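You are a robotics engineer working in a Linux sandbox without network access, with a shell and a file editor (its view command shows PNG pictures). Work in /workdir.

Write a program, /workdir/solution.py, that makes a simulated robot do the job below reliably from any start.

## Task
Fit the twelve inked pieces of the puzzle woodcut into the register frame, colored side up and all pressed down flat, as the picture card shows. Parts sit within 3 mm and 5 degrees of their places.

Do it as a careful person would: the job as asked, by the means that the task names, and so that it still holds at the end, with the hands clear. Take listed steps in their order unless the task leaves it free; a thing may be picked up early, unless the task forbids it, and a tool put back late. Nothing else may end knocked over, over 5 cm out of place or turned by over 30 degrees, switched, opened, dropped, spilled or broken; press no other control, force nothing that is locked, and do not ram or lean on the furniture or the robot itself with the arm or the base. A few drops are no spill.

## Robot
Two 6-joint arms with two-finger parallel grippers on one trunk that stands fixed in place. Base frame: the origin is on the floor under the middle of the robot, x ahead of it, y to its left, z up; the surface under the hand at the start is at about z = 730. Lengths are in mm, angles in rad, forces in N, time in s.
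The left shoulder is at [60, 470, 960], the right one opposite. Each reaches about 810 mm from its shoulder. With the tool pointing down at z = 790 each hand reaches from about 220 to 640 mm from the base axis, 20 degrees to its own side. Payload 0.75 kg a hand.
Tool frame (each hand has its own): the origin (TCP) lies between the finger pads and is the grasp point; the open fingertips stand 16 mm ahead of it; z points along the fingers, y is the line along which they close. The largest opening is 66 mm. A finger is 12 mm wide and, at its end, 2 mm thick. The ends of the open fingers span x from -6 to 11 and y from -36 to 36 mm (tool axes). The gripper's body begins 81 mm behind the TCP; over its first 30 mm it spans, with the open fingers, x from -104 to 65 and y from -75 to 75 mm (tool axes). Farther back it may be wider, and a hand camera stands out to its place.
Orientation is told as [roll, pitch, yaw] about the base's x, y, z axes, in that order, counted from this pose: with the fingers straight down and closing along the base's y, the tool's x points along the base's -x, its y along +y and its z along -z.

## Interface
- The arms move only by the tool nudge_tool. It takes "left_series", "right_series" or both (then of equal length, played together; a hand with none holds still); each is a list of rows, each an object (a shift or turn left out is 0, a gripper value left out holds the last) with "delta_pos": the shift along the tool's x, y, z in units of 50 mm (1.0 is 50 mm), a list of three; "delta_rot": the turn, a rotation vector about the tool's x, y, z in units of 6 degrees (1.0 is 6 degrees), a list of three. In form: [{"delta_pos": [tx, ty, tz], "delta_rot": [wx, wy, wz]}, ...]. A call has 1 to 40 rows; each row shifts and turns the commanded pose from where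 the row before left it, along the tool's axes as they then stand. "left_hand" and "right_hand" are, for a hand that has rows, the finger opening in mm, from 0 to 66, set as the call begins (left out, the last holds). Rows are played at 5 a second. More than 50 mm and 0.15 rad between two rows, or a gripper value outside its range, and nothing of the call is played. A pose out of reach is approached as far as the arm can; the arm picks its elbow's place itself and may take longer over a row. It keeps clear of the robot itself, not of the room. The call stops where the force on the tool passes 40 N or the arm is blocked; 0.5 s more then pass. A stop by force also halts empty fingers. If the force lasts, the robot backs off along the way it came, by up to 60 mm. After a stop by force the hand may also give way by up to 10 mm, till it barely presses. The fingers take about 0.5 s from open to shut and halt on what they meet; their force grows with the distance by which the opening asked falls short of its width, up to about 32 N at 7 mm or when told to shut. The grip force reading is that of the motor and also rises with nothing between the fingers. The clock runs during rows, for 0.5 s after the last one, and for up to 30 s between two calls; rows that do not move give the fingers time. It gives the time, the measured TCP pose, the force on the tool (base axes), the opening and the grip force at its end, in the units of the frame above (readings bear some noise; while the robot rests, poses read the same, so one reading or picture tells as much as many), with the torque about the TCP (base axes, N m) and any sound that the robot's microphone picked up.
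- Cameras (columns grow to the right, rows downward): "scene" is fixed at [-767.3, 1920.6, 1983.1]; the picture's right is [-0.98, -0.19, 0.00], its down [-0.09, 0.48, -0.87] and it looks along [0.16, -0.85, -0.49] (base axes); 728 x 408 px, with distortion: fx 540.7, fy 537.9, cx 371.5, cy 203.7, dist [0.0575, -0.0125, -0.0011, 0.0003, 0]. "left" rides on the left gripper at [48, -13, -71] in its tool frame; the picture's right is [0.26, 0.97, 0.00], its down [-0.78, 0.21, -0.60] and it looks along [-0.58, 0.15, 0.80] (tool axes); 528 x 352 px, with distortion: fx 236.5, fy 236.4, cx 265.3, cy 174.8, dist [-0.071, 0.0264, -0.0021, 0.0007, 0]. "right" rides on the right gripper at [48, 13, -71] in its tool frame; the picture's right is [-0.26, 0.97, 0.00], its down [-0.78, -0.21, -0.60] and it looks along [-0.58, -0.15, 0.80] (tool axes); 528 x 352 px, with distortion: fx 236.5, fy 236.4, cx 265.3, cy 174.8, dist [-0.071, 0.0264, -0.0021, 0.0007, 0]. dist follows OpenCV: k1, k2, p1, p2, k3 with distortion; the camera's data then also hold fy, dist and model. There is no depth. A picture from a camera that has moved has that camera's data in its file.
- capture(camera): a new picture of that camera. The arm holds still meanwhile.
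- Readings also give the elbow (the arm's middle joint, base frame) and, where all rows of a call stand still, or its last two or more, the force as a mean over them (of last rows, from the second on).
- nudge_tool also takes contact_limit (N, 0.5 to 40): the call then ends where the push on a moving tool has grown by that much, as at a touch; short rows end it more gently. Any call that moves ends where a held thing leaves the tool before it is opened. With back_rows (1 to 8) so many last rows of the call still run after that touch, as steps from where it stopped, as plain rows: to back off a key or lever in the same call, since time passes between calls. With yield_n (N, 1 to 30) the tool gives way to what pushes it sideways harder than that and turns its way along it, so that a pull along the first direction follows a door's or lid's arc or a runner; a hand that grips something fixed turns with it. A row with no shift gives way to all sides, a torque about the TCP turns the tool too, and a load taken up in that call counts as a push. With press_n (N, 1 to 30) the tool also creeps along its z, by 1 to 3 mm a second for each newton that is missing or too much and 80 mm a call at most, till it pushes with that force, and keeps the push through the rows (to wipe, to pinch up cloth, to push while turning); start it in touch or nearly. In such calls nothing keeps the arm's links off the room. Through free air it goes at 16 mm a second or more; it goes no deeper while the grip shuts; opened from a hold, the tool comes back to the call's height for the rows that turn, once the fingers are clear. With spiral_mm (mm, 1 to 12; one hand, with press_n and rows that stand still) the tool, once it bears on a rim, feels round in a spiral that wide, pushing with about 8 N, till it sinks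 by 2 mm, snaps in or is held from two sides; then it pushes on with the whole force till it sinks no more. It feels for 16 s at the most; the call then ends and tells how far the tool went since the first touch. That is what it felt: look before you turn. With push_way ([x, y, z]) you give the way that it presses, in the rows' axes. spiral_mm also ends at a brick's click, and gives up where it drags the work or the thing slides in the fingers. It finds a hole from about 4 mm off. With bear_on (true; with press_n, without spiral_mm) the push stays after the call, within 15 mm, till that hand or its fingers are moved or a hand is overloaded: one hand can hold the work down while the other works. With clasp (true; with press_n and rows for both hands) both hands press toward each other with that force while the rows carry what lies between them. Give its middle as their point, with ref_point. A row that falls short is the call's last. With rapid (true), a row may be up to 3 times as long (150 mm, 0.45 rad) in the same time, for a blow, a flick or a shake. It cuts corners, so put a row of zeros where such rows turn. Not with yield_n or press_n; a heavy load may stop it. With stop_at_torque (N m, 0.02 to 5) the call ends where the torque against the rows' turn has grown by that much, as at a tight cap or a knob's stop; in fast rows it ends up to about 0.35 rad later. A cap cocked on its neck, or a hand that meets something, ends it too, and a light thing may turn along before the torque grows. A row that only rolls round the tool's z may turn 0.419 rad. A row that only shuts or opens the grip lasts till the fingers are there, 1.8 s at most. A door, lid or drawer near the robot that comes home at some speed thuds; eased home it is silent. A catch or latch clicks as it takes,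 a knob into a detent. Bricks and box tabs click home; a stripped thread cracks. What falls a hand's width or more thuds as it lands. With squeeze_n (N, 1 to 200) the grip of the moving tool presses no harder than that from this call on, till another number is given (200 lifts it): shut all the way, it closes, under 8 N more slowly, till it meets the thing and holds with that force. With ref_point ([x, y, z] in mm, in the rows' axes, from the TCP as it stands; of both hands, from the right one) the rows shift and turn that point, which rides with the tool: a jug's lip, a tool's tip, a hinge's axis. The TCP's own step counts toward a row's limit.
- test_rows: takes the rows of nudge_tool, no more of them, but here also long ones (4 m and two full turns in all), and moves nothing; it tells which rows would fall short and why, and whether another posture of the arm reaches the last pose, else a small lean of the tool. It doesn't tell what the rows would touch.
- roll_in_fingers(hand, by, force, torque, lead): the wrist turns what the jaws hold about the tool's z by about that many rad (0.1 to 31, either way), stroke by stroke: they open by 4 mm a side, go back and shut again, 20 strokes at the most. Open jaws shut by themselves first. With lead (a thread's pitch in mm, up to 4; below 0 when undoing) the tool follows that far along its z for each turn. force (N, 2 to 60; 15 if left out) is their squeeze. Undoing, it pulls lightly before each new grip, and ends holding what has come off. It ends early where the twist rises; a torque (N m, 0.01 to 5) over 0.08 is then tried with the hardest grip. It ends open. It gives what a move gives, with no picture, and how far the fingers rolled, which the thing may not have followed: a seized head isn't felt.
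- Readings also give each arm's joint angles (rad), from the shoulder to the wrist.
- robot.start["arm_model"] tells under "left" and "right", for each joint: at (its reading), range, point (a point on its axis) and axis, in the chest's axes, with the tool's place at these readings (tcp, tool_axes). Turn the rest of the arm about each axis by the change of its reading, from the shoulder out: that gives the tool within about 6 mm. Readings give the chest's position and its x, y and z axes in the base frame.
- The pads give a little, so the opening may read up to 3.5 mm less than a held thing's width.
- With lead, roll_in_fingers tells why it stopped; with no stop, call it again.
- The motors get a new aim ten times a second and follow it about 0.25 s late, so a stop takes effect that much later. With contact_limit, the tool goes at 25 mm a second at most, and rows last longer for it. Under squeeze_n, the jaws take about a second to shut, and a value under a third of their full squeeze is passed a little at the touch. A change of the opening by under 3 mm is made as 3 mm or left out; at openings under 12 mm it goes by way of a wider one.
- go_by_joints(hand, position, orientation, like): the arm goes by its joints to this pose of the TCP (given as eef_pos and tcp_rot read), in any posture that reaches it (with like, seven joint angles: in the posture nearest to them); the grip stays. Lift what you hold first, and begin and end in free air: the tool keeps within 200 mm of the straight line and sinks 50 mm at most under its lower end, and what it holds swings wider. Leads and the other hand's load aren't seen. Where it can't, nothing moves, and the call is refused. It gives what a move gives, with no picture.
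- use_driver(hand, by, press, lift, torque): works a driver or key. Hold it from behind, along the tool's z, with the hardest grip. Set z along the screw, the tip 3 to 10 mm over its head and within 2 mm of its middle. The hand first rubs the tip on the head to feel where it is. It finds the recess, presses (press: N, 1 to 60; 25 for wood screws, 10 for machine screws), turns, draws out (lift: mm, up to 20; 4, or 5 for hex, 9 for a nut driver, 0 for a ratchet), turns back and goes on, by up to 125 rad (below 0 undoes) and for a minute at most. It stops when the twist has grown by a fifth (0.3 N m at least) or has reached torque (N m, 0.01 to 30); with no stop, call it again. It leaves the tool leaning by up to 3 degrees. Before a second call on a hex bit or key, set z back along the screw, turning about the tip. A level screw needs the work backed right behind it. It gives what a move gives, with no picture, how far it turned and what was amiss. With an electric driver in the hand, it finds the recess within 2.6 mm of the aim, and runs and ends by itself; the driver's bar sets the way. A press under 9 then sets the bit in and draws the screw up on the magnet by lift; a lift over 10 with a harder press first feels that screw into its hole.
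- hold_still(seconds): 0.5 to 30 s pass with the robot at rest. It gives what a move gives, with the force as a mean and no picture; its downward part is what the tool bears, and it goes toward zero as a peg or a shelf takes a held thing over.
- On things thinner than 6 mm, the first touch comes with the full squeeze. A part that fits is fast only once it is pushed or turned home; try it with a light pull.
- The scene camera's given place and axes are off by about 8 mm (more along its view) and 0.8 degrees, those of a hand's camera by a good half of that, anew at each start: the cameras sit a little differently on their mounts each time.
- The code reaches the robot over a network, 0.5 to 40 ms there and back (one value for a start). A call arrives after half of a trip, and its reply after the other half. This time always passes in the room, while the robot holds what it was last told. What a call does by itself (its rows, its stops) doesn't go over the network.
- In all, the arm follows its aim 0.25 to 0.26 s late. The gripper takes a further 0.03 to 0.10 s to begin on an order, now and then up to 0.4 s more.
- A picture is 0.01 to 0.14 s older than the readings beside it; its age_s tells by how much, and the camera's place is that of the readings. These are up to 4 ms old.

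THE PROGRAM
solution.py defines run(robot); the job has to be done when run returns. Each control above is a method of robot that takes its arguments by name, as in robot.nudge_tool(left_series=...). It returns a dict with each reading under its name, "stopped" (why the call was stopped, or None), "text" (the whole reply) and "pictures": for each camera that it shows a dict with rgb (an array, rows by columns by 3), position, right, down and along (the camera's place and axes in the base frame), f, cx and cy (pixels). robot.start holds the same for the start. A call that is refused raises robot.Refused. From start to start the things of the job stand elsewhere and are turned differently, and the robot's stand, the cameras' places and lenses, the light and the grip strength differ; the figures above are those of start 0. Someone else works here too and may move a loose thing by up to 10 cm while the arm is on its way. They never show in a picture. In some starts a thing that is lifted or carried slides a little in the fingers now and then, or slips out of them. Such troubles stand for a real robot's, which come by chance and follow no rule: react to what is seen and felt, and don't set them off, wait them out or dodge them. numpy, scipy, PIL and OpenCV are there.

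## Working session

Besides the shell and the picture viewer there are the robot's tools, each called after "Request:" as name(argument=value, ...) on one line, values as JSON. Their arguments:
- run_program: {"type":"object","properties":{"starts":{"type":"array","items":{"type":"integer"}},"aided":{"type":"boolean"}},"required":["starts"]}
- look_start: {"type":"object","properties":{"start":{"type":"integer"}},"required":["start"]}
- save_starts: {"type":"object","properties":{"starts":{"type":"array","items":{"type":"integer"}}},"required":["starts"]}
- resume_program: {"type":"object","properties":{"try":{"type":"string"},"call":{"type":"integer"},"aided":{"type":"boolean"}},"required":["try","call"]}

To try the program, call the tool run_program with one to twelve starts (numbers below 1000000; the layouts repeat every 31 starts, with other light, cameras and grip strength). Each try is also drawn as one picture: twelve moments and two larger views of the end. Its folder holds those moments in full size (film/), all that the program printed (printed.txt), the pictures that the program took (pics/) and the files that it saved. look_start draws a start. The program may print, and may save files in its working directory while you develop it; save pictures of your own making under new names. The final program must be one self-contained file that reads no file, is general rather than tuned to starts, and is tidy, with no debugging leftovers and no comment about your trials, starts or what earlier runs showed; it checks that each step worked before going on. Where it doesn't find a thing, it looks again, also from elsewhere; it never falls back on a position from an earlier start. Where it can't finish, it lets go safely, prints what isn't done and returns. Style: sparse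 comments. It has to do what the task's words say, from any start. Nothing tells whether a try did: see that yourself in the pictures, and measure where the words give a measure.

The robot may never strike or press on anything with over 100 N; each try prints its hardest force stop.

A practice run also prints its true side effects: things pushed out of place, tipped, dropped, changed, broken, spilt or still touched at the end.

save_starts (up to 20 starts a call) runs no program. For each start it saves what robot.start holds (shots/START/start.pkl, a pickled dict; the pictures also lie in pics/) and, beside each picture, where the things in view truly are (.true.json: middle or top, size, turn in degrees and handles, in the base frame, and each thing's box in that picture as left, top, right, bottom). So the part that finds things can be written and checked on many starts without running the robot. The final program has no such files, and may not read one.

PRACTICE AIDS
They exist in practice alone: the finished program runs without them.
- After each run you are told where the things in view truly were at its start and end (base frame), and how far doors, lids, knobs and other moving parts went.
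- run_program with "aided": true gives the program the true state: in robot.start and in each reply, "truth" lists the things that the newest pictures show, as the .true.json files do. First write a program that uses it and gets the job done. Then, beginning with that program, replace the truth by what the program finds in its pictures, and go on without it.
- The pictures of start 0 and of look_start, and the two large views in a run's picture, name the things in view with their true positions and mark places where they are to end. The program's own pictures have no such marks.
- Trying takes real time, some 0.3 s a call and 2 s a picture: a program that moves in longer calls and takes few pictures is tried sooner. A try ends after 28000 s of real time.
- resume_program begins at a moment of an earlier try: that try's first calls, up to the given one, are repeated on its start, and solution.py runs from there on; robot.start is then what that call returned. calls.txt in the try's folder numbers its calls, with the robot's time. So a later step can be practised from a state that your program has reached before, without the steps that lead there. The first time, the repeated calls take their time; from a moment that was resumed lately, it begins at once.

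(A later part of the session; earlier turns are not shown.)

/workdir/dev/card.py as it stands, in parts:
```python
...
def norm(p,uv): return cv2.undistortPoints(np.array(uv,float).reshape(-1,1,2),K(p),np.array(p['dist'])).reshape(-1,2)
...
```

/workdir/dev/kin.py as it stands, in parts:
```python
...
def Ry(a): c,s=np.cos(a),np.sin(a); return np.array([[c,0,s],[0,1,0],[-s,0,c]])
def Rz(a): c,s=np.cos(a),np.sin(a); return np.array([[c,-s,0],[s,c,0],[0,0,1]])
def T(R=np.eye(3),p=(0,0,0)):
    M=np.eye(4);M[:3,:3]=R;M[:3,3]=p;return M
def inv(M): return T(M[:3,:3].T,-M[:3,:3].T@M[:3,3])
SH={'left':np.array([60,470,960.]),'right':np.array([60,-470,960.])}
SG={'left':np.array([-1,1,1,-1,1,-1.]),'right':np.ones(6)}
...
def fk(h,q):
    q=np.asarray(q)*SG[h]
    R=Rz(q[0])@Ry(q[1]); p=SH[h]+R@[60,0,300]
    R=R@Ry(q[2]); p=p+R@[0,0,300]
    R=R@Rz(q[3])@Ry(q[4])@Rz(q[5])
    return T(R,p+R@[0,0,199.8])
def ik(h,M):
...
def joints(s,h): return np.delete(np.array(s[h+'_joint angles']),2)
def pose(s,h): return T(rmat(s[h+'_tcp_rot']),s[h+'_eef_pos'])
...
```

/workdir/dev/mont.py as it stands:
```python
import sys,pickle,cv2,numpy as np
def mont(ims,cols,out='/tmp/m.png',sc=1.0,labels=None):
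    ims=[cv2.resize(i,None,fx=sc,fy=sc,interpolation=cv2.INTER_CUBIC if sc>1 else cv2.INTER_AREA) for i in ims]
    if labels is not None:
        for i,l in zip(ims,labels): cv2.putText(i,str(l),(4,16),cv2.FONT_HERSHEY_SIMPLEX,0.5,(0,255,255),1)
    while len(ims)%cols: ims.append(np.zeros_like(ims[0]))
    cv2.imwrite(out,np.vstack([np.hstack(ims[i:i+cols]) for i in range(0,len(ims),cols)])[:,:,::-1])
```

View /tmp/m.png

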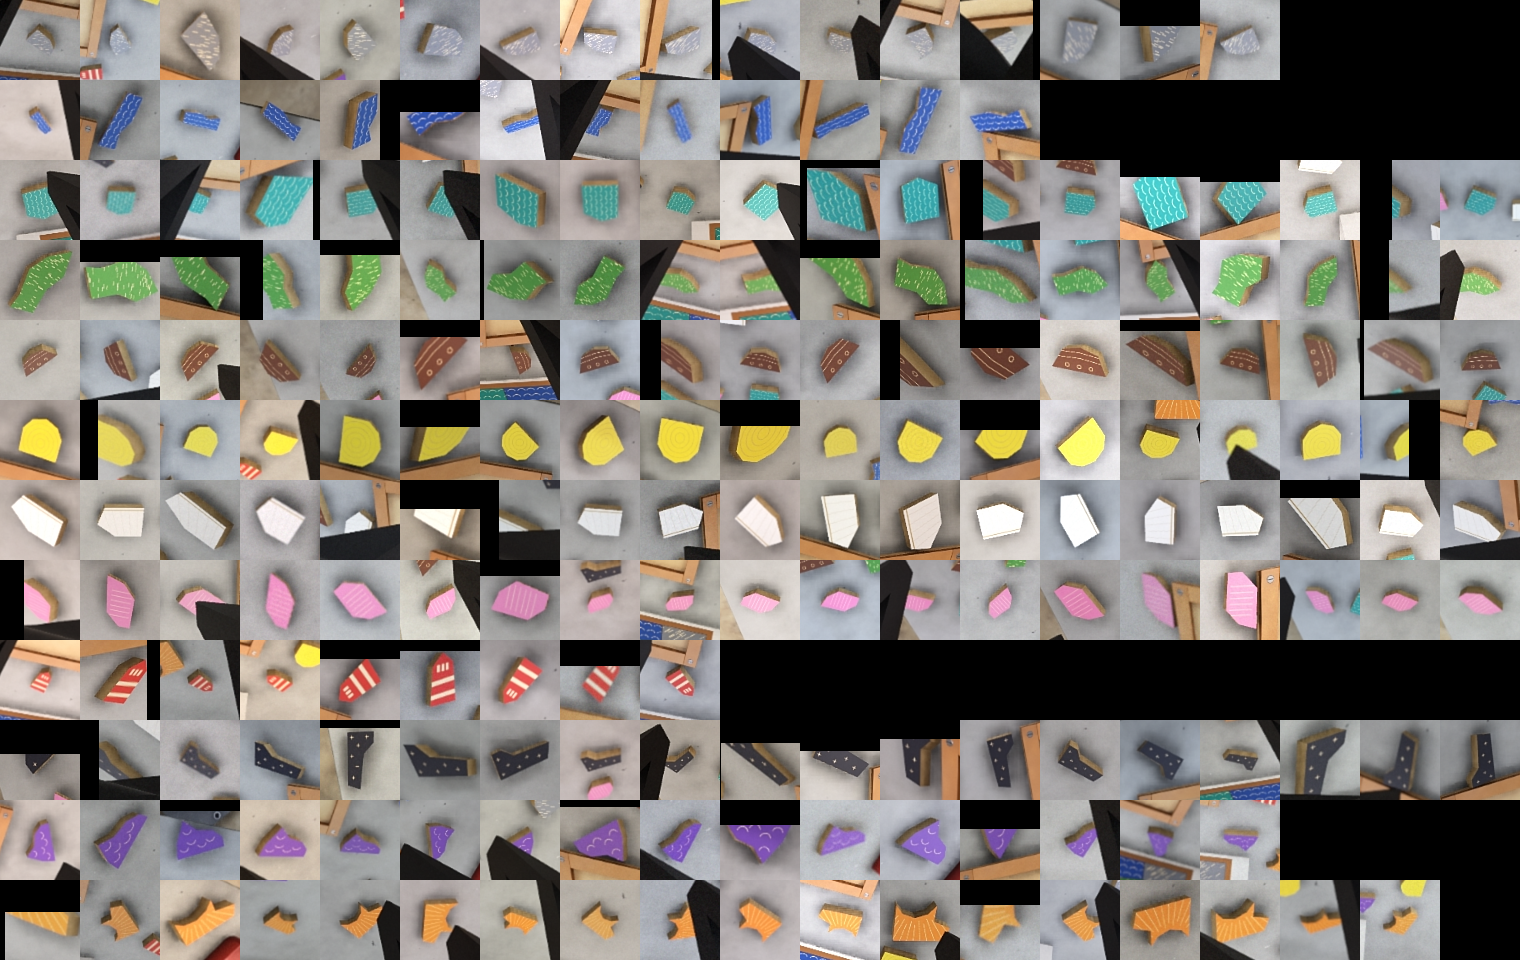

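```bash
cd /workdir; cat > dev/geo.py <<'E'
import numpy as np, cv2, pickle
from kin import *
OUT=dict(
 grey=[(0,0),(56,0),(52,20),(32,34),(0,38)],
 blue=[(56,0),(130,0),(124,24),(102,18),(80,24),(52,20)],
 teal=[(130,0),(180,0),(180,50),(138,50),(124,24)],
 green=[(0,38),(32,34),(52,20),(80,24),(68,50),(50,66),(18,66),(0,72)],
 brown=[(80,24),(102,18),(124,24),(138,50),(68,50)],
 yellow=[(126,50),(180,50),(180,80),(170,93),(153,99),(136,93),(126,80)],
 white=[(84,50),(126,50),(126,104),(102,114),(84,88)],
 pink=[(50,66),(68,50),(84,50),(84,88),(68,104),(46,110)],
 red=[(18,66),(50,66),(46,110),(34,122),(22,110)],
 black=[(0,72),(18,66),(22,110),(34,122),(34,135),(0,135)],
 purple=[(34,135),(34,122),(46,110),(68,104),(84,88),(102,114),(108,135)],
 orange=[(108,135),(102,114),(126,104),(126,80),(136,93),(153,99),(170,93),(180,80),(180,135)])
def inset(p,d):
    p=np.array(p,float);t=np.roll(p,-1,0)-p;t/=np.linalg.norm(t,axis=1)[:,None];n=np.c_[-t[:,1],t[:,0]];m=np.roll(n,1,0)
    return p+d*(n+m)/(1+(n*m).sum(1))[:,None]
POLY={};HOME={}
for n,p in OUT.items():
    q=inset(p,0.5);c=(q.min(0)+q.max(0))/2;POLY[n]=q-c;HOME[n]=c-[90,67.5]
def planar(x,y,a,z=0): return T(Rz(a),[x,y,z])
def campose(p):
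    R=np.c_[p['right'],p['down'],p['along']];u,_,v=np.linalg.svd(R);return T(u@v,p['position'])
def xf(M,P): return P@M[:3,:3].T+M[:3,3]
def proj(p,Pc):
    z=np.maximum(Pc[...,2],1);x=Pc[...,0]/z;y=Pc[...,1]/z;k1,k2,p1,p2,_=p['dist'];r=np.minimum(x*x+y*y,4);g=1+k1*r+k2*r*r
    return np.stack([p['f']*(x*g+2*p1*x*y+p2*(r+2*x*x))+p['cx'],p['fy']*(y*g+p1*(r+2*y*y)+2*p2*x*y)+p['cy']],-1)
def samp(img,uv):
    s=uv.shape[:-1];u=uv.reshape(-1,2).astype(np.float32);n=len(u);u=np.pad(u,((0,-n%256),(0,0))).reshape(-1,256,2)
    o=cv2.remap(img,u,None,cv2.INTER_LINEAR,borderMode=cv2.BORDER_CONSTANT)
    return o.reshape((-1,)+img.shape[2:])[:n].reshape(s+img.shape[2:])
def tw(v): return T(Rot.from_rotvec(v[3:]).as_matrix(),v[:3])
def untw(M): return np.r_[M[:3,3],Rot.from_matrix(M[:3,:3]).as_rotvec()]
def inside(poly,pts):
    a=poly;b=np.roll(poly,-1,0);x=pts[...,0,None];y=pts[...,1,None]
    with np.errstate(all='ignore'): return (((a[:,1]>y)!=(b[:,1]>y))&(x<a[:,0]+(y-a[:,1])*(b[:,0]-a[:,0])/(b[:,1]-a[:,1]))).sum(-1)%2==1
def loop(poly,z): return np.c_[poly,np.full(len(poly),z)]
def rect(a,b): return np.array([[-a,-b],[a,-b],[a,b],[-a,b]],float)
def draw(img,p,M,P,col=(0,255,0),sc=1):
    Q=np.concatenate([np.linspace(a,b,12) for a,b in zip(P,np.roll(P,-1,0))]);Q=xf(M,Q)
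    if Q[:,2].min()<5: return
    cv2.polylines(img,[np.int32(((proj(p,Q)+.5)*sc-.5)*16)],True,col,1,cv2.LINE_AA,4)
if __name__=='__main__':
    for n,p in POLY.items(): print(n,np.ptp(p,axis=0).round(2),HOME[n].round(1))
E
cd dev; python3 geo.py; cd ..; python3 - <<'E'
import sys; sys.path.insert(0,'dev')
from mont import *
from geo import *
L=[e for e in pickle.load(open('runs/004_start0/log.pkl','rb')) if e['kind']=='pic']
tr={t['name'].split()[0]:t for t in L[0]['truth']}
ims=[];ix=[2,9,17,25,31,38,56,62,79]
for i in ix:
    p=L[i]['pic'];im=p['rgb'].copy();C=inv(campose(p))
    for n in POLY:
        t=tr[n];draw(im,p,C@planar(*t['centre'][:2],np.radians(t['yaw']),730),loop(POLY[n],18))
    ims.append(im)
mont(ims,3,labels=ix)
E
```

```text
grey [54.89 36.93] [-62.1 -48.5]
blue [76.77 22.99] [  1.  -55.5]
teal [54.97 49.  ] [ 62.  -42.5]
green [78.76 50.78] [-50.1 -21.6]
brown [68.38 30.98] [ 13.  -33.5]
yellow [53.   47.97] [63.  7.]
white [41.   62.88] [15.  14.4]
pink [36.94 58.83] [-25.   12.4]
red [30.9  54.79] [-56.   26.4]
black [33.   67.83] [-73.   33.1]
purple [72.84 45.72] [-19.1  44.1]
orange [76.9  53.03] [51.1 40.5]
```

View /tmp/m.png

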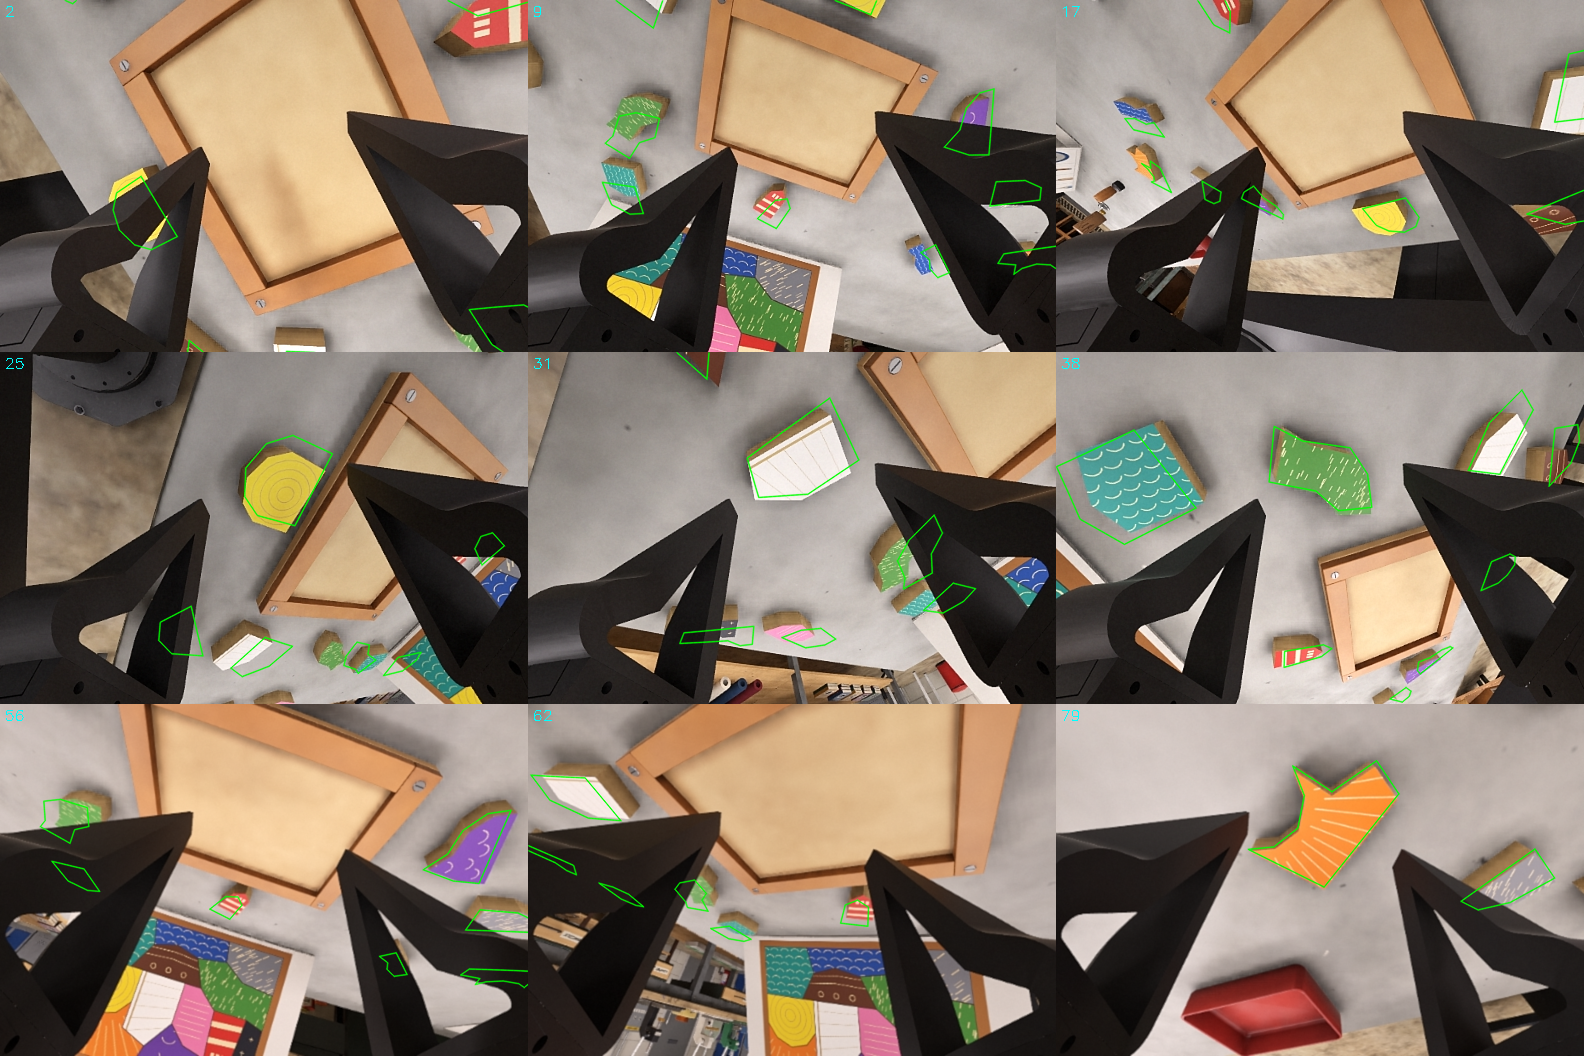

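```bash
cd /workdir; cat > dev/fit0.py <<'E'
import sys; sys.path.insert(0,'dev')
from mont import *
from geo import *
from scipy.optimize import least_squares
L=[e for e in pickle.load(open('runs/004_start0/log.pkl','rb')) if e['kind']=='pic']
tr={t['name'].split()[0]:t for t in L[0]['truth']}
W={n:planar(*tr[n]['centre'][:2],np.radians(tr[n]['yaw']),730) for n in POLY}
FM={}
for h in SH:
    med=np.percentile([e['pic']['rgb'].max(2) for e in L if e['h']==h and e['tag']!='finger'],70,axis=0)
    FM[h]=cv2.dilate(cv2.morphologyEx((med<100).astype(np.uint8),cv2.MORPH_CLOSE,np.ones((5,5))),np.ones((7,7)))
HUE=dict(blue=223,teal=177,green=105,yellow=54,pink=325,purple=272,red=3)
def chunks(P,step=5,k=5,m=1.0):
    out=[]
    for a,b in zip(P,np.roll(P,-1,0)):
        l=np.linalg.norm(b-a);n=max(1,round((l-2*m)/step));t=(b-a)/l
        s=m+(np.arange(n*k)+.5)/(n*k)*(l-2*m);out.append((a+s[:,None]*t).reshape(n,k,3))
    return np.concatenate(out)
def measure(img,vis,p,M,ch,ink,R):
    Pc=xf(M,ch);uv=proj(p,Pc);c=uv[:,2];t=uv[:,-1]-uv[:,0];ln=np.linalg.norm(t,axis=1);t=t/ln[:,None]
    n=np.c_[-t[:,1],t[:,0]]
    d=np.arange(-R-3,R+3.01,.5)
    X=uv[:,:,None]+d[:,None]*n[:,None,None]
    pr=np.median(samp(img,X),1);v=samp(vis,X).min(1)>.99
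    a=pr[:,:-10];b=pr[:,10:];g=np.linalg.norm(pr[:,7:-3]-pr[:,3:-7],axis=2)
    from scipy.ndimage import minimum_filter1d
    v=minimum_filter1d(v,11,axis=1)[:,5:-5]
    di=np.linalg.norm(a-ink,axis=2);do=np.linalg.norm(b-ink,axis=2)
    sc=np.minimum(g,60)*np.exp(-(di/45)**2)*(do>di)*v*np.exp(-.5*(d[5:-5]/R)**2)
    pk=(g[:,1:-1]>=g[:,:-2])&(g[:,1:-1]>=g[:,2:]);sc=sc[:,1:-1]*pk
    j=sc.argmax(1)+1;i=np.arange(len(j))
    g0,g1,g2=g[i,j-1],g[i,j],g[i,j+1]
    off=d[5:-5][j]+.25*(g0-g2)/np.minimum(g0-2*g1+g2,-1e-6)
    good=(sc.max(1)>6)&(Pc[:,2,2]>30)&(np.abs(Pc[:,2,:2]).max(1)<1.3*Pc[:,2,2])
    return ch[good,2],(c+off[:,None]*n)[good],n[good],np.minimum(1,ln[good]/6)
def interior(poly,z,step=3,d=2):
    x,y=np.meshgrid(np.arange(-130,130,step),np.arange(-130,130,step));g=np.c_[x.ravel(),y.ravel()]
    return loop(g[inside(inset(poly,d),g)],z)
INT={n:interior(POLY[n],18) for n in POLY}
def colour(img,vis,p,M,P):
    Pc=xf(M,P);uv=proj(p,Pc);v=(samp(vis,uv)>.99)&(Pc[:,2]>30)&(np.abs(Pc[:,:2]).max(1)<1.3*Pc[:,2])
    return (np.median(samp(img,uv)[v],0) if v.sum()>10 else None),v.mean()
def coarse(e):
    p=e['pic'];hsv=cv2.cvtColor(cv2.medianBlur(p['rgb'],3).astype(np.float32)/255,cv2.COLOR_RGB2HSV);vis=1-FM[e['h']].astype(np.float32)
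    maps={n:((np.abs((hsv[...,0]-h+180)%360-180)<(8 if n in('red','yellow') else 22))&(hsv[...,1]>.3)&(hsv[...,2]>.3)).astype(np.float32) for n,h in HUE.items()}
    maps['white']=((hsv[...,1]<.12)&(hsv[...,2]>np.median(hsv[...,2][vis>0])*1.2)).astype(np.float32)
    maps['orange']=((np.abs(hsv[...,0]-29)<8)&(hsv[...,1]>.6)&(hsv[...,2]>.7)).astype(np.float32)
    maps['black']=((hsv[...,1]<.35)&(hsv[...,2]<.4)).astype(np.float32)
    C=campose(p);v=np.zeros(6);piv=T(p=pose(e['s'],e['h'])[:3,3])
    for s in (14,7,3,1.5):
        bl={n:cv2.GaussianBlur(m*vis,(0,0),s)+.25*(1-cv2.GaussianBlur(vis,(0,0),s)) for n,m in maps.items()}
        def res(v):
            Ci=inv(piv@tw(v*[1,1,1,.005,.005,.005])@inv(piv)@C);r=[]
            for n in maps:
                Pc=xf(Ci@W[n],INT[n][::3]);okk=use[n]
                from scipy.ndimage import map_coordinates
                uv=proj(p,Pc[okk]);r.append(1.2-map_coordinates(bl[n],uv.T[::-1],order=1,mode='nearest'))
            return np.sum(np.concatenate(r))+np.sum((v/[6,6,6,14,14,14])**2)*1.0
        Ci=inv(piv@tw(v*[1,1,1,.005,.005,.005])@inv(piv)@C);use={}
        for n in maps:
            Pc=xf(Ci@W[n],INT[n][::3]);use[n]=(Pc[:,2]>30)&(samp(vis,proj(p,Pc))>.5)&(np.abs(Pc[:,:2]).max(1)<1.3*Pc[:,2])
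        from scipy.optimize import minimize
        v=minimize(res,v,method='BFGS',options=dict(eps=.05,maxiter=25)).x
    return piv@tw(v*[1,1,1,.005,.005,.005])@inv(piv)@C
CH={n:chunks(loop(POLY[n],18)) for n in POLY}
def fine(e,C,extra=None,Rs=(8,6,4,3,3)):
    p=e['pic'];img=p['rgb'].astype(np.float32);vis=1-FM[e['h']].astype(np.float32)
    for R in Rs:
        obs=[]
        items=[(n,W[n],CH[n],INT[n]) for n in POLY]+(extra(C) if extra else [])
        for n,M,ch,it in items:
            ink,fr=colour(img,vis,p,inv(C)@M,it)
            if ink is None or len(ch)==0: continue
            obs.append((n,)+measure(img,vis,p,inv(C)@M,ch,ink,R)+(M,))
        P=np.concatenate([xf(o[5],o[1]) for o in obs]);U=np.concatenate([o[2] for o in obs]);N=np.concatenate([o[3] for o in obs]);w=np.concatenate([o[4] for o in obs])
        def res(v): return np.r_[((proj(p,xf(inv(C@tw(v*[1,1,1,.005,.005,.005])),P))-U)*N).sum(1)*w,v*.05]
        s=least_squares(res,np.zeros(6),loss='cauchy',f_scale=R/5);C=C@tw(s.x*[1,1,1,.005,.005,.005])
    return C,obs,np.median(np.abs(res(s.x*0)[:-6])),len(P)
def show(e,C,fr=None):
    p=e['pic'];im=p['rgb'].copy()
    for n in POLY: draw(im,p,inv(C)@W[n],loop(POLY[n],18))
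    if fr:
        for M,P in fr: draw(im,p,inv(C)@M,P,(0,0,255))
    return im
if __name__=='__main__':
    Cs={}
    for i,e in enumerate(L):
        if e['tag'] in('card','finger'): continue
        C,obs,r,n=fine(e,coarse(e));Cs[i]=C
        piv=T(p=pose(e['s'],e['h'])[:3,3]);v=untw(inv(piv)@C@inv(campose(e['pic']))@piv)
        print(i,e['h'],n,round(r,2),v[:3].round(1),np.degrees(v[3:]).round(1),joints(e['s'],e['h']).round(1))
    pickle.dump(Cs,open('dev/Cs0.pkl','wb'))
    ix=[2,9,17,25,31,38,56,62,79];mont([show(L[i],Cs[i]) for i in ix],3,labels=ix)
E
time python3 dev/fit0.py
```

```text
0 right 141 0.08 [-1.   8.8  7.1] [-1.6 -1.8  4.4] [ 0.9  0.9  0.9 -0.   1.3  2.7]
1 right 206 0.11 [-5.6  8.2  8.1] [-2.4 -2.9  4.3] [ 0.9  0.4  1.5 -0.1  0.8  2.5]
2 right 16 0.06 [-1.9  3.9  5.7] [-0.1 -2.3  4.9] [0.7 0.7 1.5 0.5 0.6 2.3]
3 right 193 0.06 [-4.1  7.3  6.7] [-1.4 -2.2  3.4] [ 0.9  1.   0.4 -0.   1.7  2.2]
4 right 126 0.07 [-3.7  8.4  7.2] [-2.  -2.1  4.6] [ 0.8  0.7  1.4 -0.   0.9  2.2]
5 right 175 0.11 [-5.3  8.2  7.2] [-1.9 -2.5  4.6] [ 0.8  0.7  1.2 -0.1  1.   2.1]
6 right 39 0.11 [ 0.3  9.8 -2. ] [-3.7 -3.2  3.1] [ 0.9  0.8  1.2 -0.   1.2  1. ]
7 right 119 0.09 [-3.9 -0.2  6.8] [-0.9 -2.3  4.3] [0.9 0.5 1.3 0.  1.2 0.6]
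8 right 191 0.08 [-5.5  0.8  6.2] [-1.1 -2.4  5.1] [ 1.   0.3  1.9 -0.3  0.6  0.4]
9 right 141 0.09 [-2.9 -0.1  7.4] [-0.6 -1.9  3.9] [ 0.9  0.8  0.9 -0.   1.6  0.4]
10 right 144 0.08 [-1.9 -1.7  6.7] [-0.8 -1.9  4.4] [ 0.8  0.7  1.3 -0.   1.  -0.4]
11 right 177 0.04 [-0.6 -1.8  7.2] [-1.1 -1.9  4.5] [ 0.8  0.4  1.6 -0.1  1.  -0.5]
12 right 91 0.1 [ 3.1 -1.4  6.4] [-0.5 -1.   3.9] [ 0.8  1.   0.7  0.   1.6 -0.9]
13 right 120 0.06 [ 0.5 -1.4  5.4] [-1.1 -1.8  5.2] [ 0.8  0.5  1.7  0.1  0.6 -1.1]
14 right 90 0.08 [ 2.8 -0.6  6.3] [-1.2 -1.7  4.8] [ 0.8  0.8  1.3  0.1  1.  -1.6]
15 right 91 0.13 [4.2 2.1 8.7] [-1.4 -1.2  4.3] [ 0.8  0.8  1.  -0.1  1.2 -1.8]
16 right 98 0.12 [5.8 1.1 6.7] [-1.3 -1.   3.9] [ 0.7  0.7  0.9 -0.   1.5 -2. ]
17 right 129 0.07 [2.3 0.6 5.8] [-1.8 -1.9  5. ] [ 0.7  0.4  1.7  0.3  0.6 -2.2]
18 right 36 0.24 [-0.6 -5.7  2.4] [ 1.9 -1.   1.8] [ 0.8  1.   0.7 -0.   1.5 -2.2]
19 right 82 0.14 [-0.7 -3.3  1.5] [-0.  -1.2  2.5] [ 0.8  0.9  0.7 -0.   1.5 -2.3]
20 right 52 0.08 [2.9 3.  7.9] [-1.5 -1.8  3.5] [ 0.8  1.   0.6  0.   1.6 -2.3]
21 right 117 0.13 [2.1 7.2 9.5] [-2.1 -1.5  4.3] [ 0.9  0.6  1.3 -0.2  1.  -2.5]
22 right 147 0.11 [4.5 4.  6.7] [-1.5 -1.3  3.5] [ 0.8  1.   0.5  0.   1.6 -2.6]
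23 right 76 0.12 [1.1 6.8 8.5] [-2.  -1.9  4.9] [ 0.8  0.7  1.5  0.   0.7 -2.7]
24 right 181 0.13 [-6.4  4.6  7.2] [-0.8 -1.7  5.2] [ 1.3  0.6  1.7 -0.4  0.9  1.1]
25 right 82 0.45 [-3.8  9.9  5.6] [ 1.2 -0.4 -3.2] [ 1.2  0.5  1.8 -0.2  0.6  2.2]
26 right 38 0.47 [6.5 2.5 0.1] [ 3.6 12.5 -0.8] [1.  0.5 1.9 0.1 0.4 2.4]
27 right 154 0.13 [-3.2  2.8  5.5] [-0.3 -1.8  5.8] [ 0.9  0.3  2.2 -0.   0.7  0.8]
28 right 70 0.11 [5.7 0.1 7. ] [-0.3 -0.5  5.7] [ 0.9  0.2  2.2 -0.   0.8 -1.2]
29 right 48 0.11 [5.8 5.  7.1] [-0.9 -1.7  5.5] [ 0.9  0.4  2.  -0.1  1.  -1.8]
30 right 120 0.12 [-1.6  3.3  5.6] [-0.7 -1.7  5.1] [0.6 0.5 1.7 0.2 1.2 1.3]
31 right 120 0.1 [-5.8  6.4  4.7] [-1.7 -2.   5.4] [ 0.7  0.2  2.2 -0.   0.4  1.4]
32 right 123 0.1 [-5.5  7.6  6.6] [-1.9 -2.1  5.5] [0.6 0.2 2.3 0.7 0.3 1.5]
33 right 156 0.09 [ 0.7 -3.1  6.6] [-1.3 -0.5  5.8] [ 0.2  0.2  2.3 -0.   0.6 -1.1]
34 right 50 0.28 [7.6 4.6 4.5] [-4.7 -0.9  5.2] [ 0.2  0.5  1.8 -0.   1.2 -2.5]
35 right 214 0.09 [ 2.3 -5.1  4. ] [-0.9 -0.8  4.8] [ 0.1  0.6  1.5  0.1  1.3 -1.5]
36 right 48 0.24 [0.2 0.3 6. ] [-1.8  1.1  4.6] [0.2 0.6 1.6 0.1 1.1 0.1]
37 right 90 0.13 [-5.1  9.   6.4] [-2.7 -1.9  5.1] [0.5 0.5 1.8 0.1 0.6 1.9]
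38 right 178 0.09 [ 3.7 -3.4  5.1] [-0.7 -0.8  4.1] [ 0.4  0.9  0.9  0.1  1.6 -1.3]
39 right 132 0.16 [5.4 4.  6.6] [-2.  -0.5  4.6] [ 0.4  0.6  1.5 -0.   1.  -2.5]
40 right 80 0.12 [-0.6 -2.3  6.2] [-2.  -0.7  4.6] [ 0.3  0.9  1.  -0.   1.1 -1.1]
41 right 73 0.16 [-0.7 -2.5  6.6] [-1.8 -0.9  4.8] [ 0.3  0.9  1.  -0.   1.2 -0.9]
42 right 40 0.06 [-3.5 -2.1  5.1] [-2.  -1.4  4.7] [ 0.3  0.9  1.1  0.1  1.  -0.6]
43 right 122 0.07 [-0.1 -2.2  5.4] [-1.4 -1.5  4. ] [ 0.6  1.1  0.5  0.   1.4 -1. ]
44 right 84 0.06 [-2.4 -3.4  3.9] [-1.4 -2.1  4.4] [ 0.6  1.   0.8  0.2  1.1 -0.7]
45 right 70 0.06 [-3.3 -1.9  5.2] [-1.4 -1.7  4.1] [ 0.7  1.2  0.5  0.   1.3 -0.4]
54 left 133 0.07 [-2.5 -5.2  4. ] [-0.5 -1.5 -0. ] [ 1.   1.   0.7 -0.1  1.2  2.5]
55 left 115 0.12 [-2.  -4.4  3.5] [-0.2 -1.8  0.1] [1.  0.9 0.8 0.1 1.1 2.3]
56 left 92 0.12 [-4.3 -5.4  3.4] [-0.6 -1.7 -0.3] [ 1.1  0.8  1.1 -0.2  1.1  1.2]
57 left 118 0.17 [-2.9 -3.5  2.9] [ 0.1 -1.7  0.3] [0.9 0.7 1.2 0.3 1.  1. ]
58 left 99 0.14 [-3.1 -5.   3. ] [-0.4 -1.7  0.3] [1.  0.9 0.7 0.1 1.4 0.9]
59 left 174 0.22 [-5.9 -5.1  3.4] [-1.  -1.7 -0.6] [ 1.1  0.6  1.3 -0.2  1.   0.8]
60 left 115 0.14 [-5.6 -3.9  3.2] [-0.8 -1.8 -0.3] [ 1.1  0.7  1.1 -0.2  1.1  0.5]
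61 left 90 0.11 [-13.   -5.2   4.4] [-0.2 -2.3  0.7] [ 1.   0.7  1.3 -0.1  0.8  0.4]
62 left 101 0.07 [-6.  -4.7  3.5] [-0.4 -1.7  0.2] [1.  0.8 1.2 0.  0.8 0.3]
63 left 75 0.08 [-5.4 -4.9  4. ] [-0.1 -1.9  0.5] [0.9 1.  0.8 0.  1.1 0.3]
64 left 154 0.09 [-3.6 -2.8  3.4] [-0.4 -1.7  0.1] [0.9 0.6 1.4 0.2 0.9 0. ]
65 left 137 0.06 [-4.4 -1.6  2. ] [-0.4 -1.9  0.6] [ 0.9  0.8  1.   0.2  1.2 -0.3]
66 left 163 0.06 [-5.7 -3.7  1.2] [-0.7 -2.   0.4] [ 0.9  0.6  1.3  0.   1.  -0.3]
67 left 200 0.08 [-5.5 -3.9  3. ] [-0.8 -1.9 -0.1] [ 1.   0.7  1.  -0.2  1.3 -0.6]
68 left 182 0.13 [-2.6 -1.4  2.4] [-0.1 -1.9  0.7] [ 0.9  1.1  0.5  0.2  1.4 -0.9]
69 left 137 0.09 [-1.9 -2.9  2.9] [-0.7 -1.5  0. ] [ 0.9  1.   0.8 -0.   1.1 -1.3]
70 left 54 0.1 [-2.6 -4.4  2.2] [ 0.7 -3.  -0.1] [ 0.8  0.8  1.2 -0.   1.3 -0.6]
71 left 56 0.33 [ 1.8 -2.1 -0.7] [-0.2  0.3  0.7] [ 0.8  0.9  0.9  0.1  1.6 -0.5]
72 left 107 0.08 [ 0.6 -4.7  0.2] [ 0.3 -1.9 -0.1] [0.8 0.9 0.9 0.1 1.5 2.1]
73 left 65 0.22 [ 1.7 -3.4 -1.6] [ 1.2 -1.6  0.1] [ 0.7  1.   0.9 -0.1  1.7  2.1]
74 left 93 0.13 [-2.4 -3.2  3.8] [-0.1 -1.4 -0.4] [0.6 0.4 1.9 0.1 0.6 0.1]
75 left 38 0.07 [ 2.2 -1.8  0.7] [ 0.5 -0.6 -0. ] [ 0.6  0.6  1.5  0.   1.1 -2.6]
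76 left 173 0.06 [-2.9 -1.3  3. ] [ 0.1 -1.8 -0.2] [ 0.5  0.9  1.1  0.   1.  -1.1]
77 left 55 0.21 [-2.8 -3.3  3.6] [ 0.2 -1.4 -0.3] [0.5 0.7 1.4 0.1 0.7 0.2]
78 left 88 0.2 [-1.5 -2.6  4. ] [ 0.5 -1.5 -0.1] [0.4 0.7 1.4 0.3 0.7 1.4]
79 left 66 0.17 [ 1.7 -1.6  1.6] [ 0.8 -0.7 -0.2] [0.3 0.7 1.4 0.1 1.  2.8]
80 left 64 0.17 [ 2.2 -2.6  2.5] [ 0.7 -0.5 -0.1] [ 0.3  0.7  1.5 -0.   0.9  2.5]
real	1m43.366s
user	1m43.204s
sys	0m0.256s
```

View /tmp/m.png

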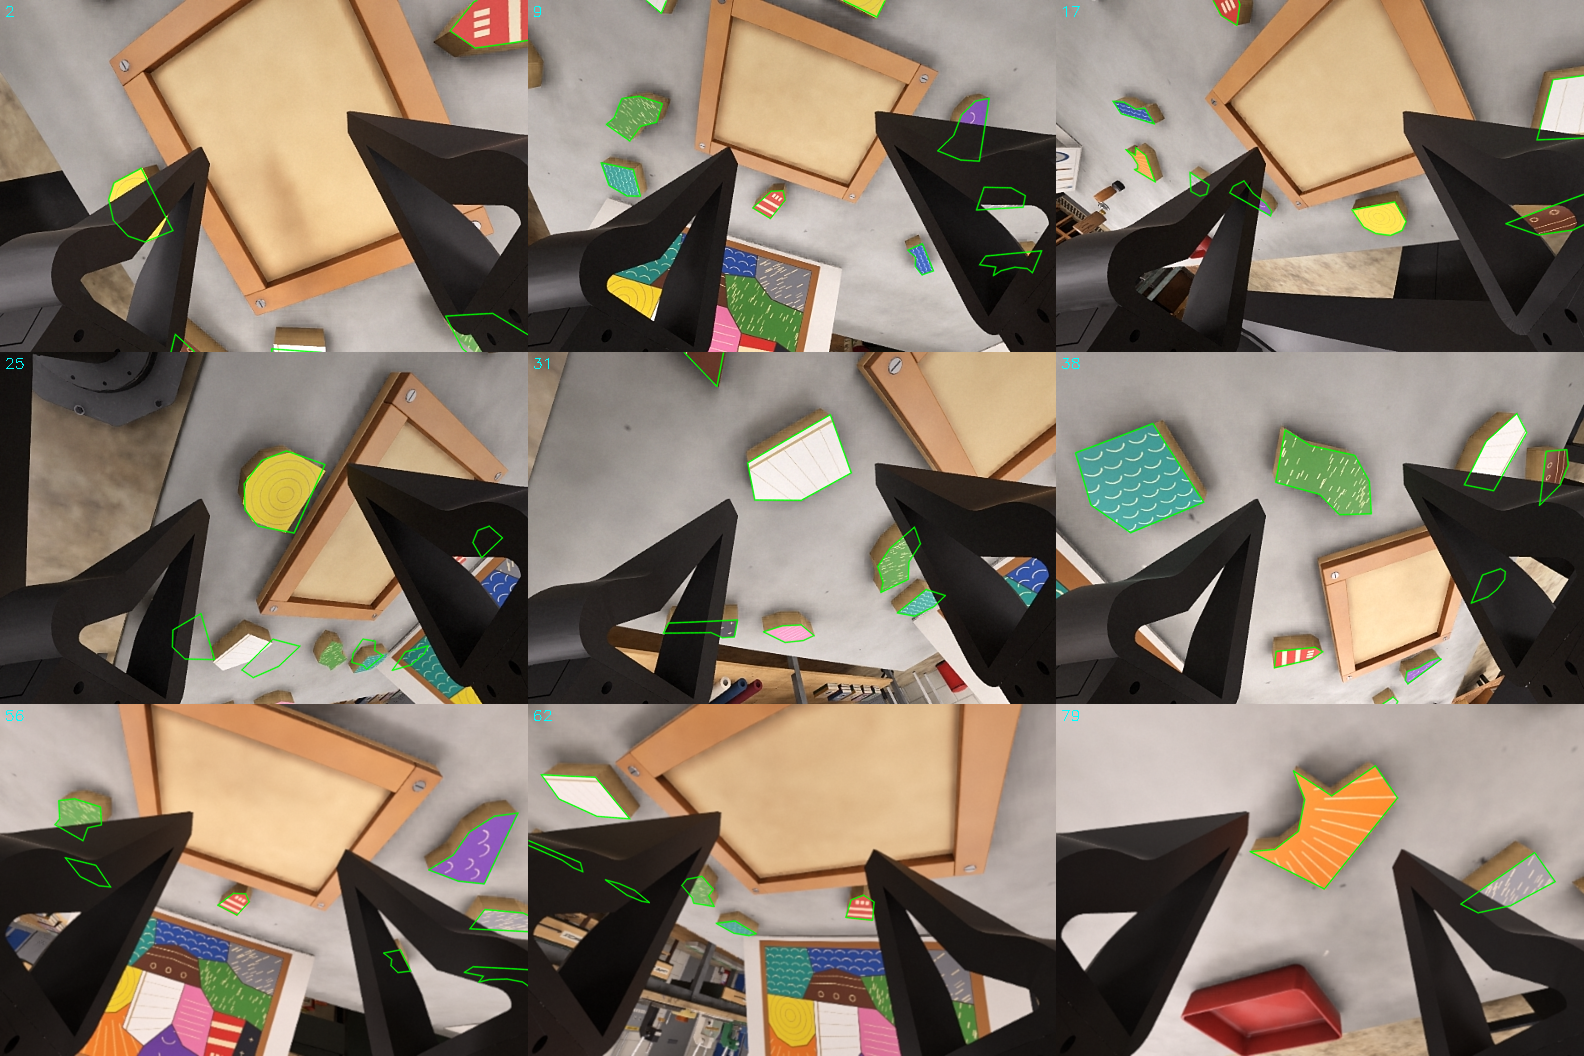

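```bash
cd /workdir; ls dev; cat > dev/kfit.py <<'E'
import sys; sys.path.insert(0,'dev')
from geo import *
from scipy.optimize import least_squares
np.set_printoptions(precision=2,suppress=True,linewidth=170)
L=[e for e in pickle.load(open('runs/004_start0/log.pkl','rb')) if e['kind']=='pic']
Cs=pickle.load(open(sys.argv[1] if len(sys.argv)>1 else 'dev/Cs0.pkl','rb'))
def grav(h,q):
    M=fk(h,q);w=M[:3,3]-199.8*M[:3,2];e=SH[h]+Rz(q[0]*SG[h][0])@Ry(q[1])@[60,0,300]
    out=[]
    for j in range(6):
        d=np.zeros(6);d[j]=1e-4;M2=fk(h,q+d);w2=M2[:3,3]-199.8*M2[:3,2];e2=SH[h]+Rz((q+d)[0]*SG[h][0])@Ry((q+d)[1])@[60,0,300]
        c=lambda M,w,e:(0.8*(M[2,3]-110*M[2,2])+0.7*w[2]+1.2*e[2])
        out.append(-(c(M2,w2,e2)-c(M,w,e))/1e-4*9.81e-3)
    return np.array(out)
for h in SH:
    ix=[i for i in Cs if L[i]['h']==h]
    Cm=np.mean([untw(inv(pose(L[i]['s'],h))@campose(L[i]['pic'])) for i in ix],0);CM=tw(Cm);print(h,Cm)
    Q={i:joints(L[i]['s'],h) for i in ix};G={i:grav(h,Q[i]) for i in ix}
    D={i:np.sign(ik(h,L[i]['cmd'])-Q[i]) if ik(h,L[i]['cmd']) is not None else np.zeros(6) for i in ix}
    for mode in range(4):
        def pred(x,i):
            q=Q[i]+np.radians(x[:6])
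            if mode>=1: q=q+np.radians(x[12:18])*G[i]
            B=tw(x[18:24]*[1,1,1,.0175,.0175,.0175]) if mode>=2 else np.eye(4)
            if mode>=3: q=q+np.radians(x[24:30])*D[i]
            S=T(p=SH[h])
            return S@B@inv(S)@fk(h,q)@tw(x[6:12]*[1,1,1,.0175,.0175,.0175])@CM
        def res(x):
            r=[]
            for i in ix:
                piv=T(p=pose(L[i]['s'],h)[:3,3]);v=untw(inv(piv)@Cs[i]@inv(pred(x,i))@piv);r.append(v*[1,1,1,150,150,150])
            return np.r_[np.ravel(r),x*0.05]
        s=least_squares(res,np.zeros(30),loss='cauchy',f_scale=0.7)
        r=res(s.x)[:-30].reshape(-1,6)/[1,1,1,2.6,2.6,2.6]
        print(mode,'mad',1.48*np.median(np.abs(r),0));print('   dq',s.x[:6],'mount',s.x[6:12],'\n   grav',s.x[12:18],'base',s.x[18:24],'dir',s.x[24:])
        if mode==1:
            pickle.dump({i:pred(s.x,i) for i in ix},open(f'dev/pred_{h}.pkl','wb'))
E
python3 dev/kfit.py
```

```text
Cs0.pkl
card.png
card.py
card2.py
cardH.pkl
cardU.pkl
fit0.py
geo.py
kin.py
mont.py
survey.py
left [ 47.55 -12.83 -71.29  -0.54  -0.42   1.26]
0 mad [0.89 1.41 0.92 0.19 0.35 0.29]
   dq [ 0.79 -0.54  1.03 -1.34 -1.65  0.61] mount [ 0.73 -1.67 -2.72 -0.18 -0.3  -0.62] 
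   grav [0. 0. 0. 0. 0. 0.] base [0. 0. 0. 0. 0. 0.] dir [0. 0. 0. 0. 0. 0.]
1 mad [0.65 1.   0.85 0.13 0.23 0.3 ]
   dq [ 0.8  -0.11  0.32 -1.39 -1.61  0.63] mount [ 0.82 -1.55 -3.75 -0.17 -0.28 -0.64] 
   grav [ 0.   -0.03  0.17 -0.29 -1.29  0.  ] base [0. 0. 0. 0. 0. 0.] dir [0. 0. 0. 0. 0. 0.]
2 mad [0.68 0.64 0.78 0.15 0.27 0.25]
   dq [ 0.27  0.71  0.15 -1.2  -1.33  0.49] mount [ 0.96 -1.21 -3.82 -0.12 -0.26 -0.48] 
   grav [-0.   -0.02 -0.06 -0.04 -0.24  0.  ] base [-3.6   0.68  0.53 -0.15 -0.29 -0.28] dir [0. 0. 0. 0. 0. 0.]
3 mad [0.77 0.45 0.71 0.14 0.26 0.24]
   dq [ 0.29  0.71  0.37 -0.64 -1.36  0.49] mount [ 0.93 -1.19 -3.77 -0.13 -0.27 -0.5 ] 
   grav [ 0.   -0.02 -0.1  -0.04 -0.11 -0.  ] base [-3.32  0.89  0.56 -0.14 -0.32 -0.29] dir [ 0.01  0.01 -0.01  0.53  0.02 -0.  ]
right [ 48.25  10.62 -72.11  -0.45  -0.58   1.76]
0 mad [1.29 0.62 0.49 0.2  0.16 0.17]
   dq [ 1.01  0.18 -0.38 -2.29 -0.06 -1.37] mount [ 4.97 -0.56 -6.43 -0.19 -0.5  -1.36] 
   grav [0. 0. 0. 0. 0. 0.] base [0. 0. 0. 0. 0. 0.] dir [0. 0. 0. 0. 0. 0.]
1 mad [1.33 0.55 0.49 0.18 0.13 0.14]
   dq [ 1.01 -0.02 -0.37 -2.28  0.   -1.36] mount [ 4.96 -0.56 -5.75 -0.19 -0.49 -1.36] 
   grav [ 0.    0.01 -0.    0.84  0.25  0.  ] base [0. 0. 0. 0. 0. 0.] dir [0. 0. 0. 0. 0. 0.]
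2 mad [0.79 0.48 0.36 0.12 0.13 0.13]
   dq [ 0.35 -0.38 -0.39 -2.42  0.09 -1.5 ] mount [ 4.91 -0.76 -7.1  -0.17 -0.5  -1.49] 
   grav [-0.    0.01  0.01  0.36 -0.04  0.  ] base [-1.79  2.25 -2.11 -0.03  0.28  0.36] dir [0. 0. 0. 0. 0. 0.]
3 mad [0.72 0.46 0.33 0.11 0.13 0.12]
   dq [ 0.36 -0.44 -0.4  -2.39  0.1  -1.5 ] mount [ 4.9  -0.69 -6.74 -0.17 -0.5  -1.5 ] 
   grav [-0.    0.01  0.02  0.25 -0.07 -0.  ] base [-1.65  2.3  -1.98 -0.05  0.3   0.36] dir [ 0.02  0.03  0.04 -0.03  0.01 -0.03]
```

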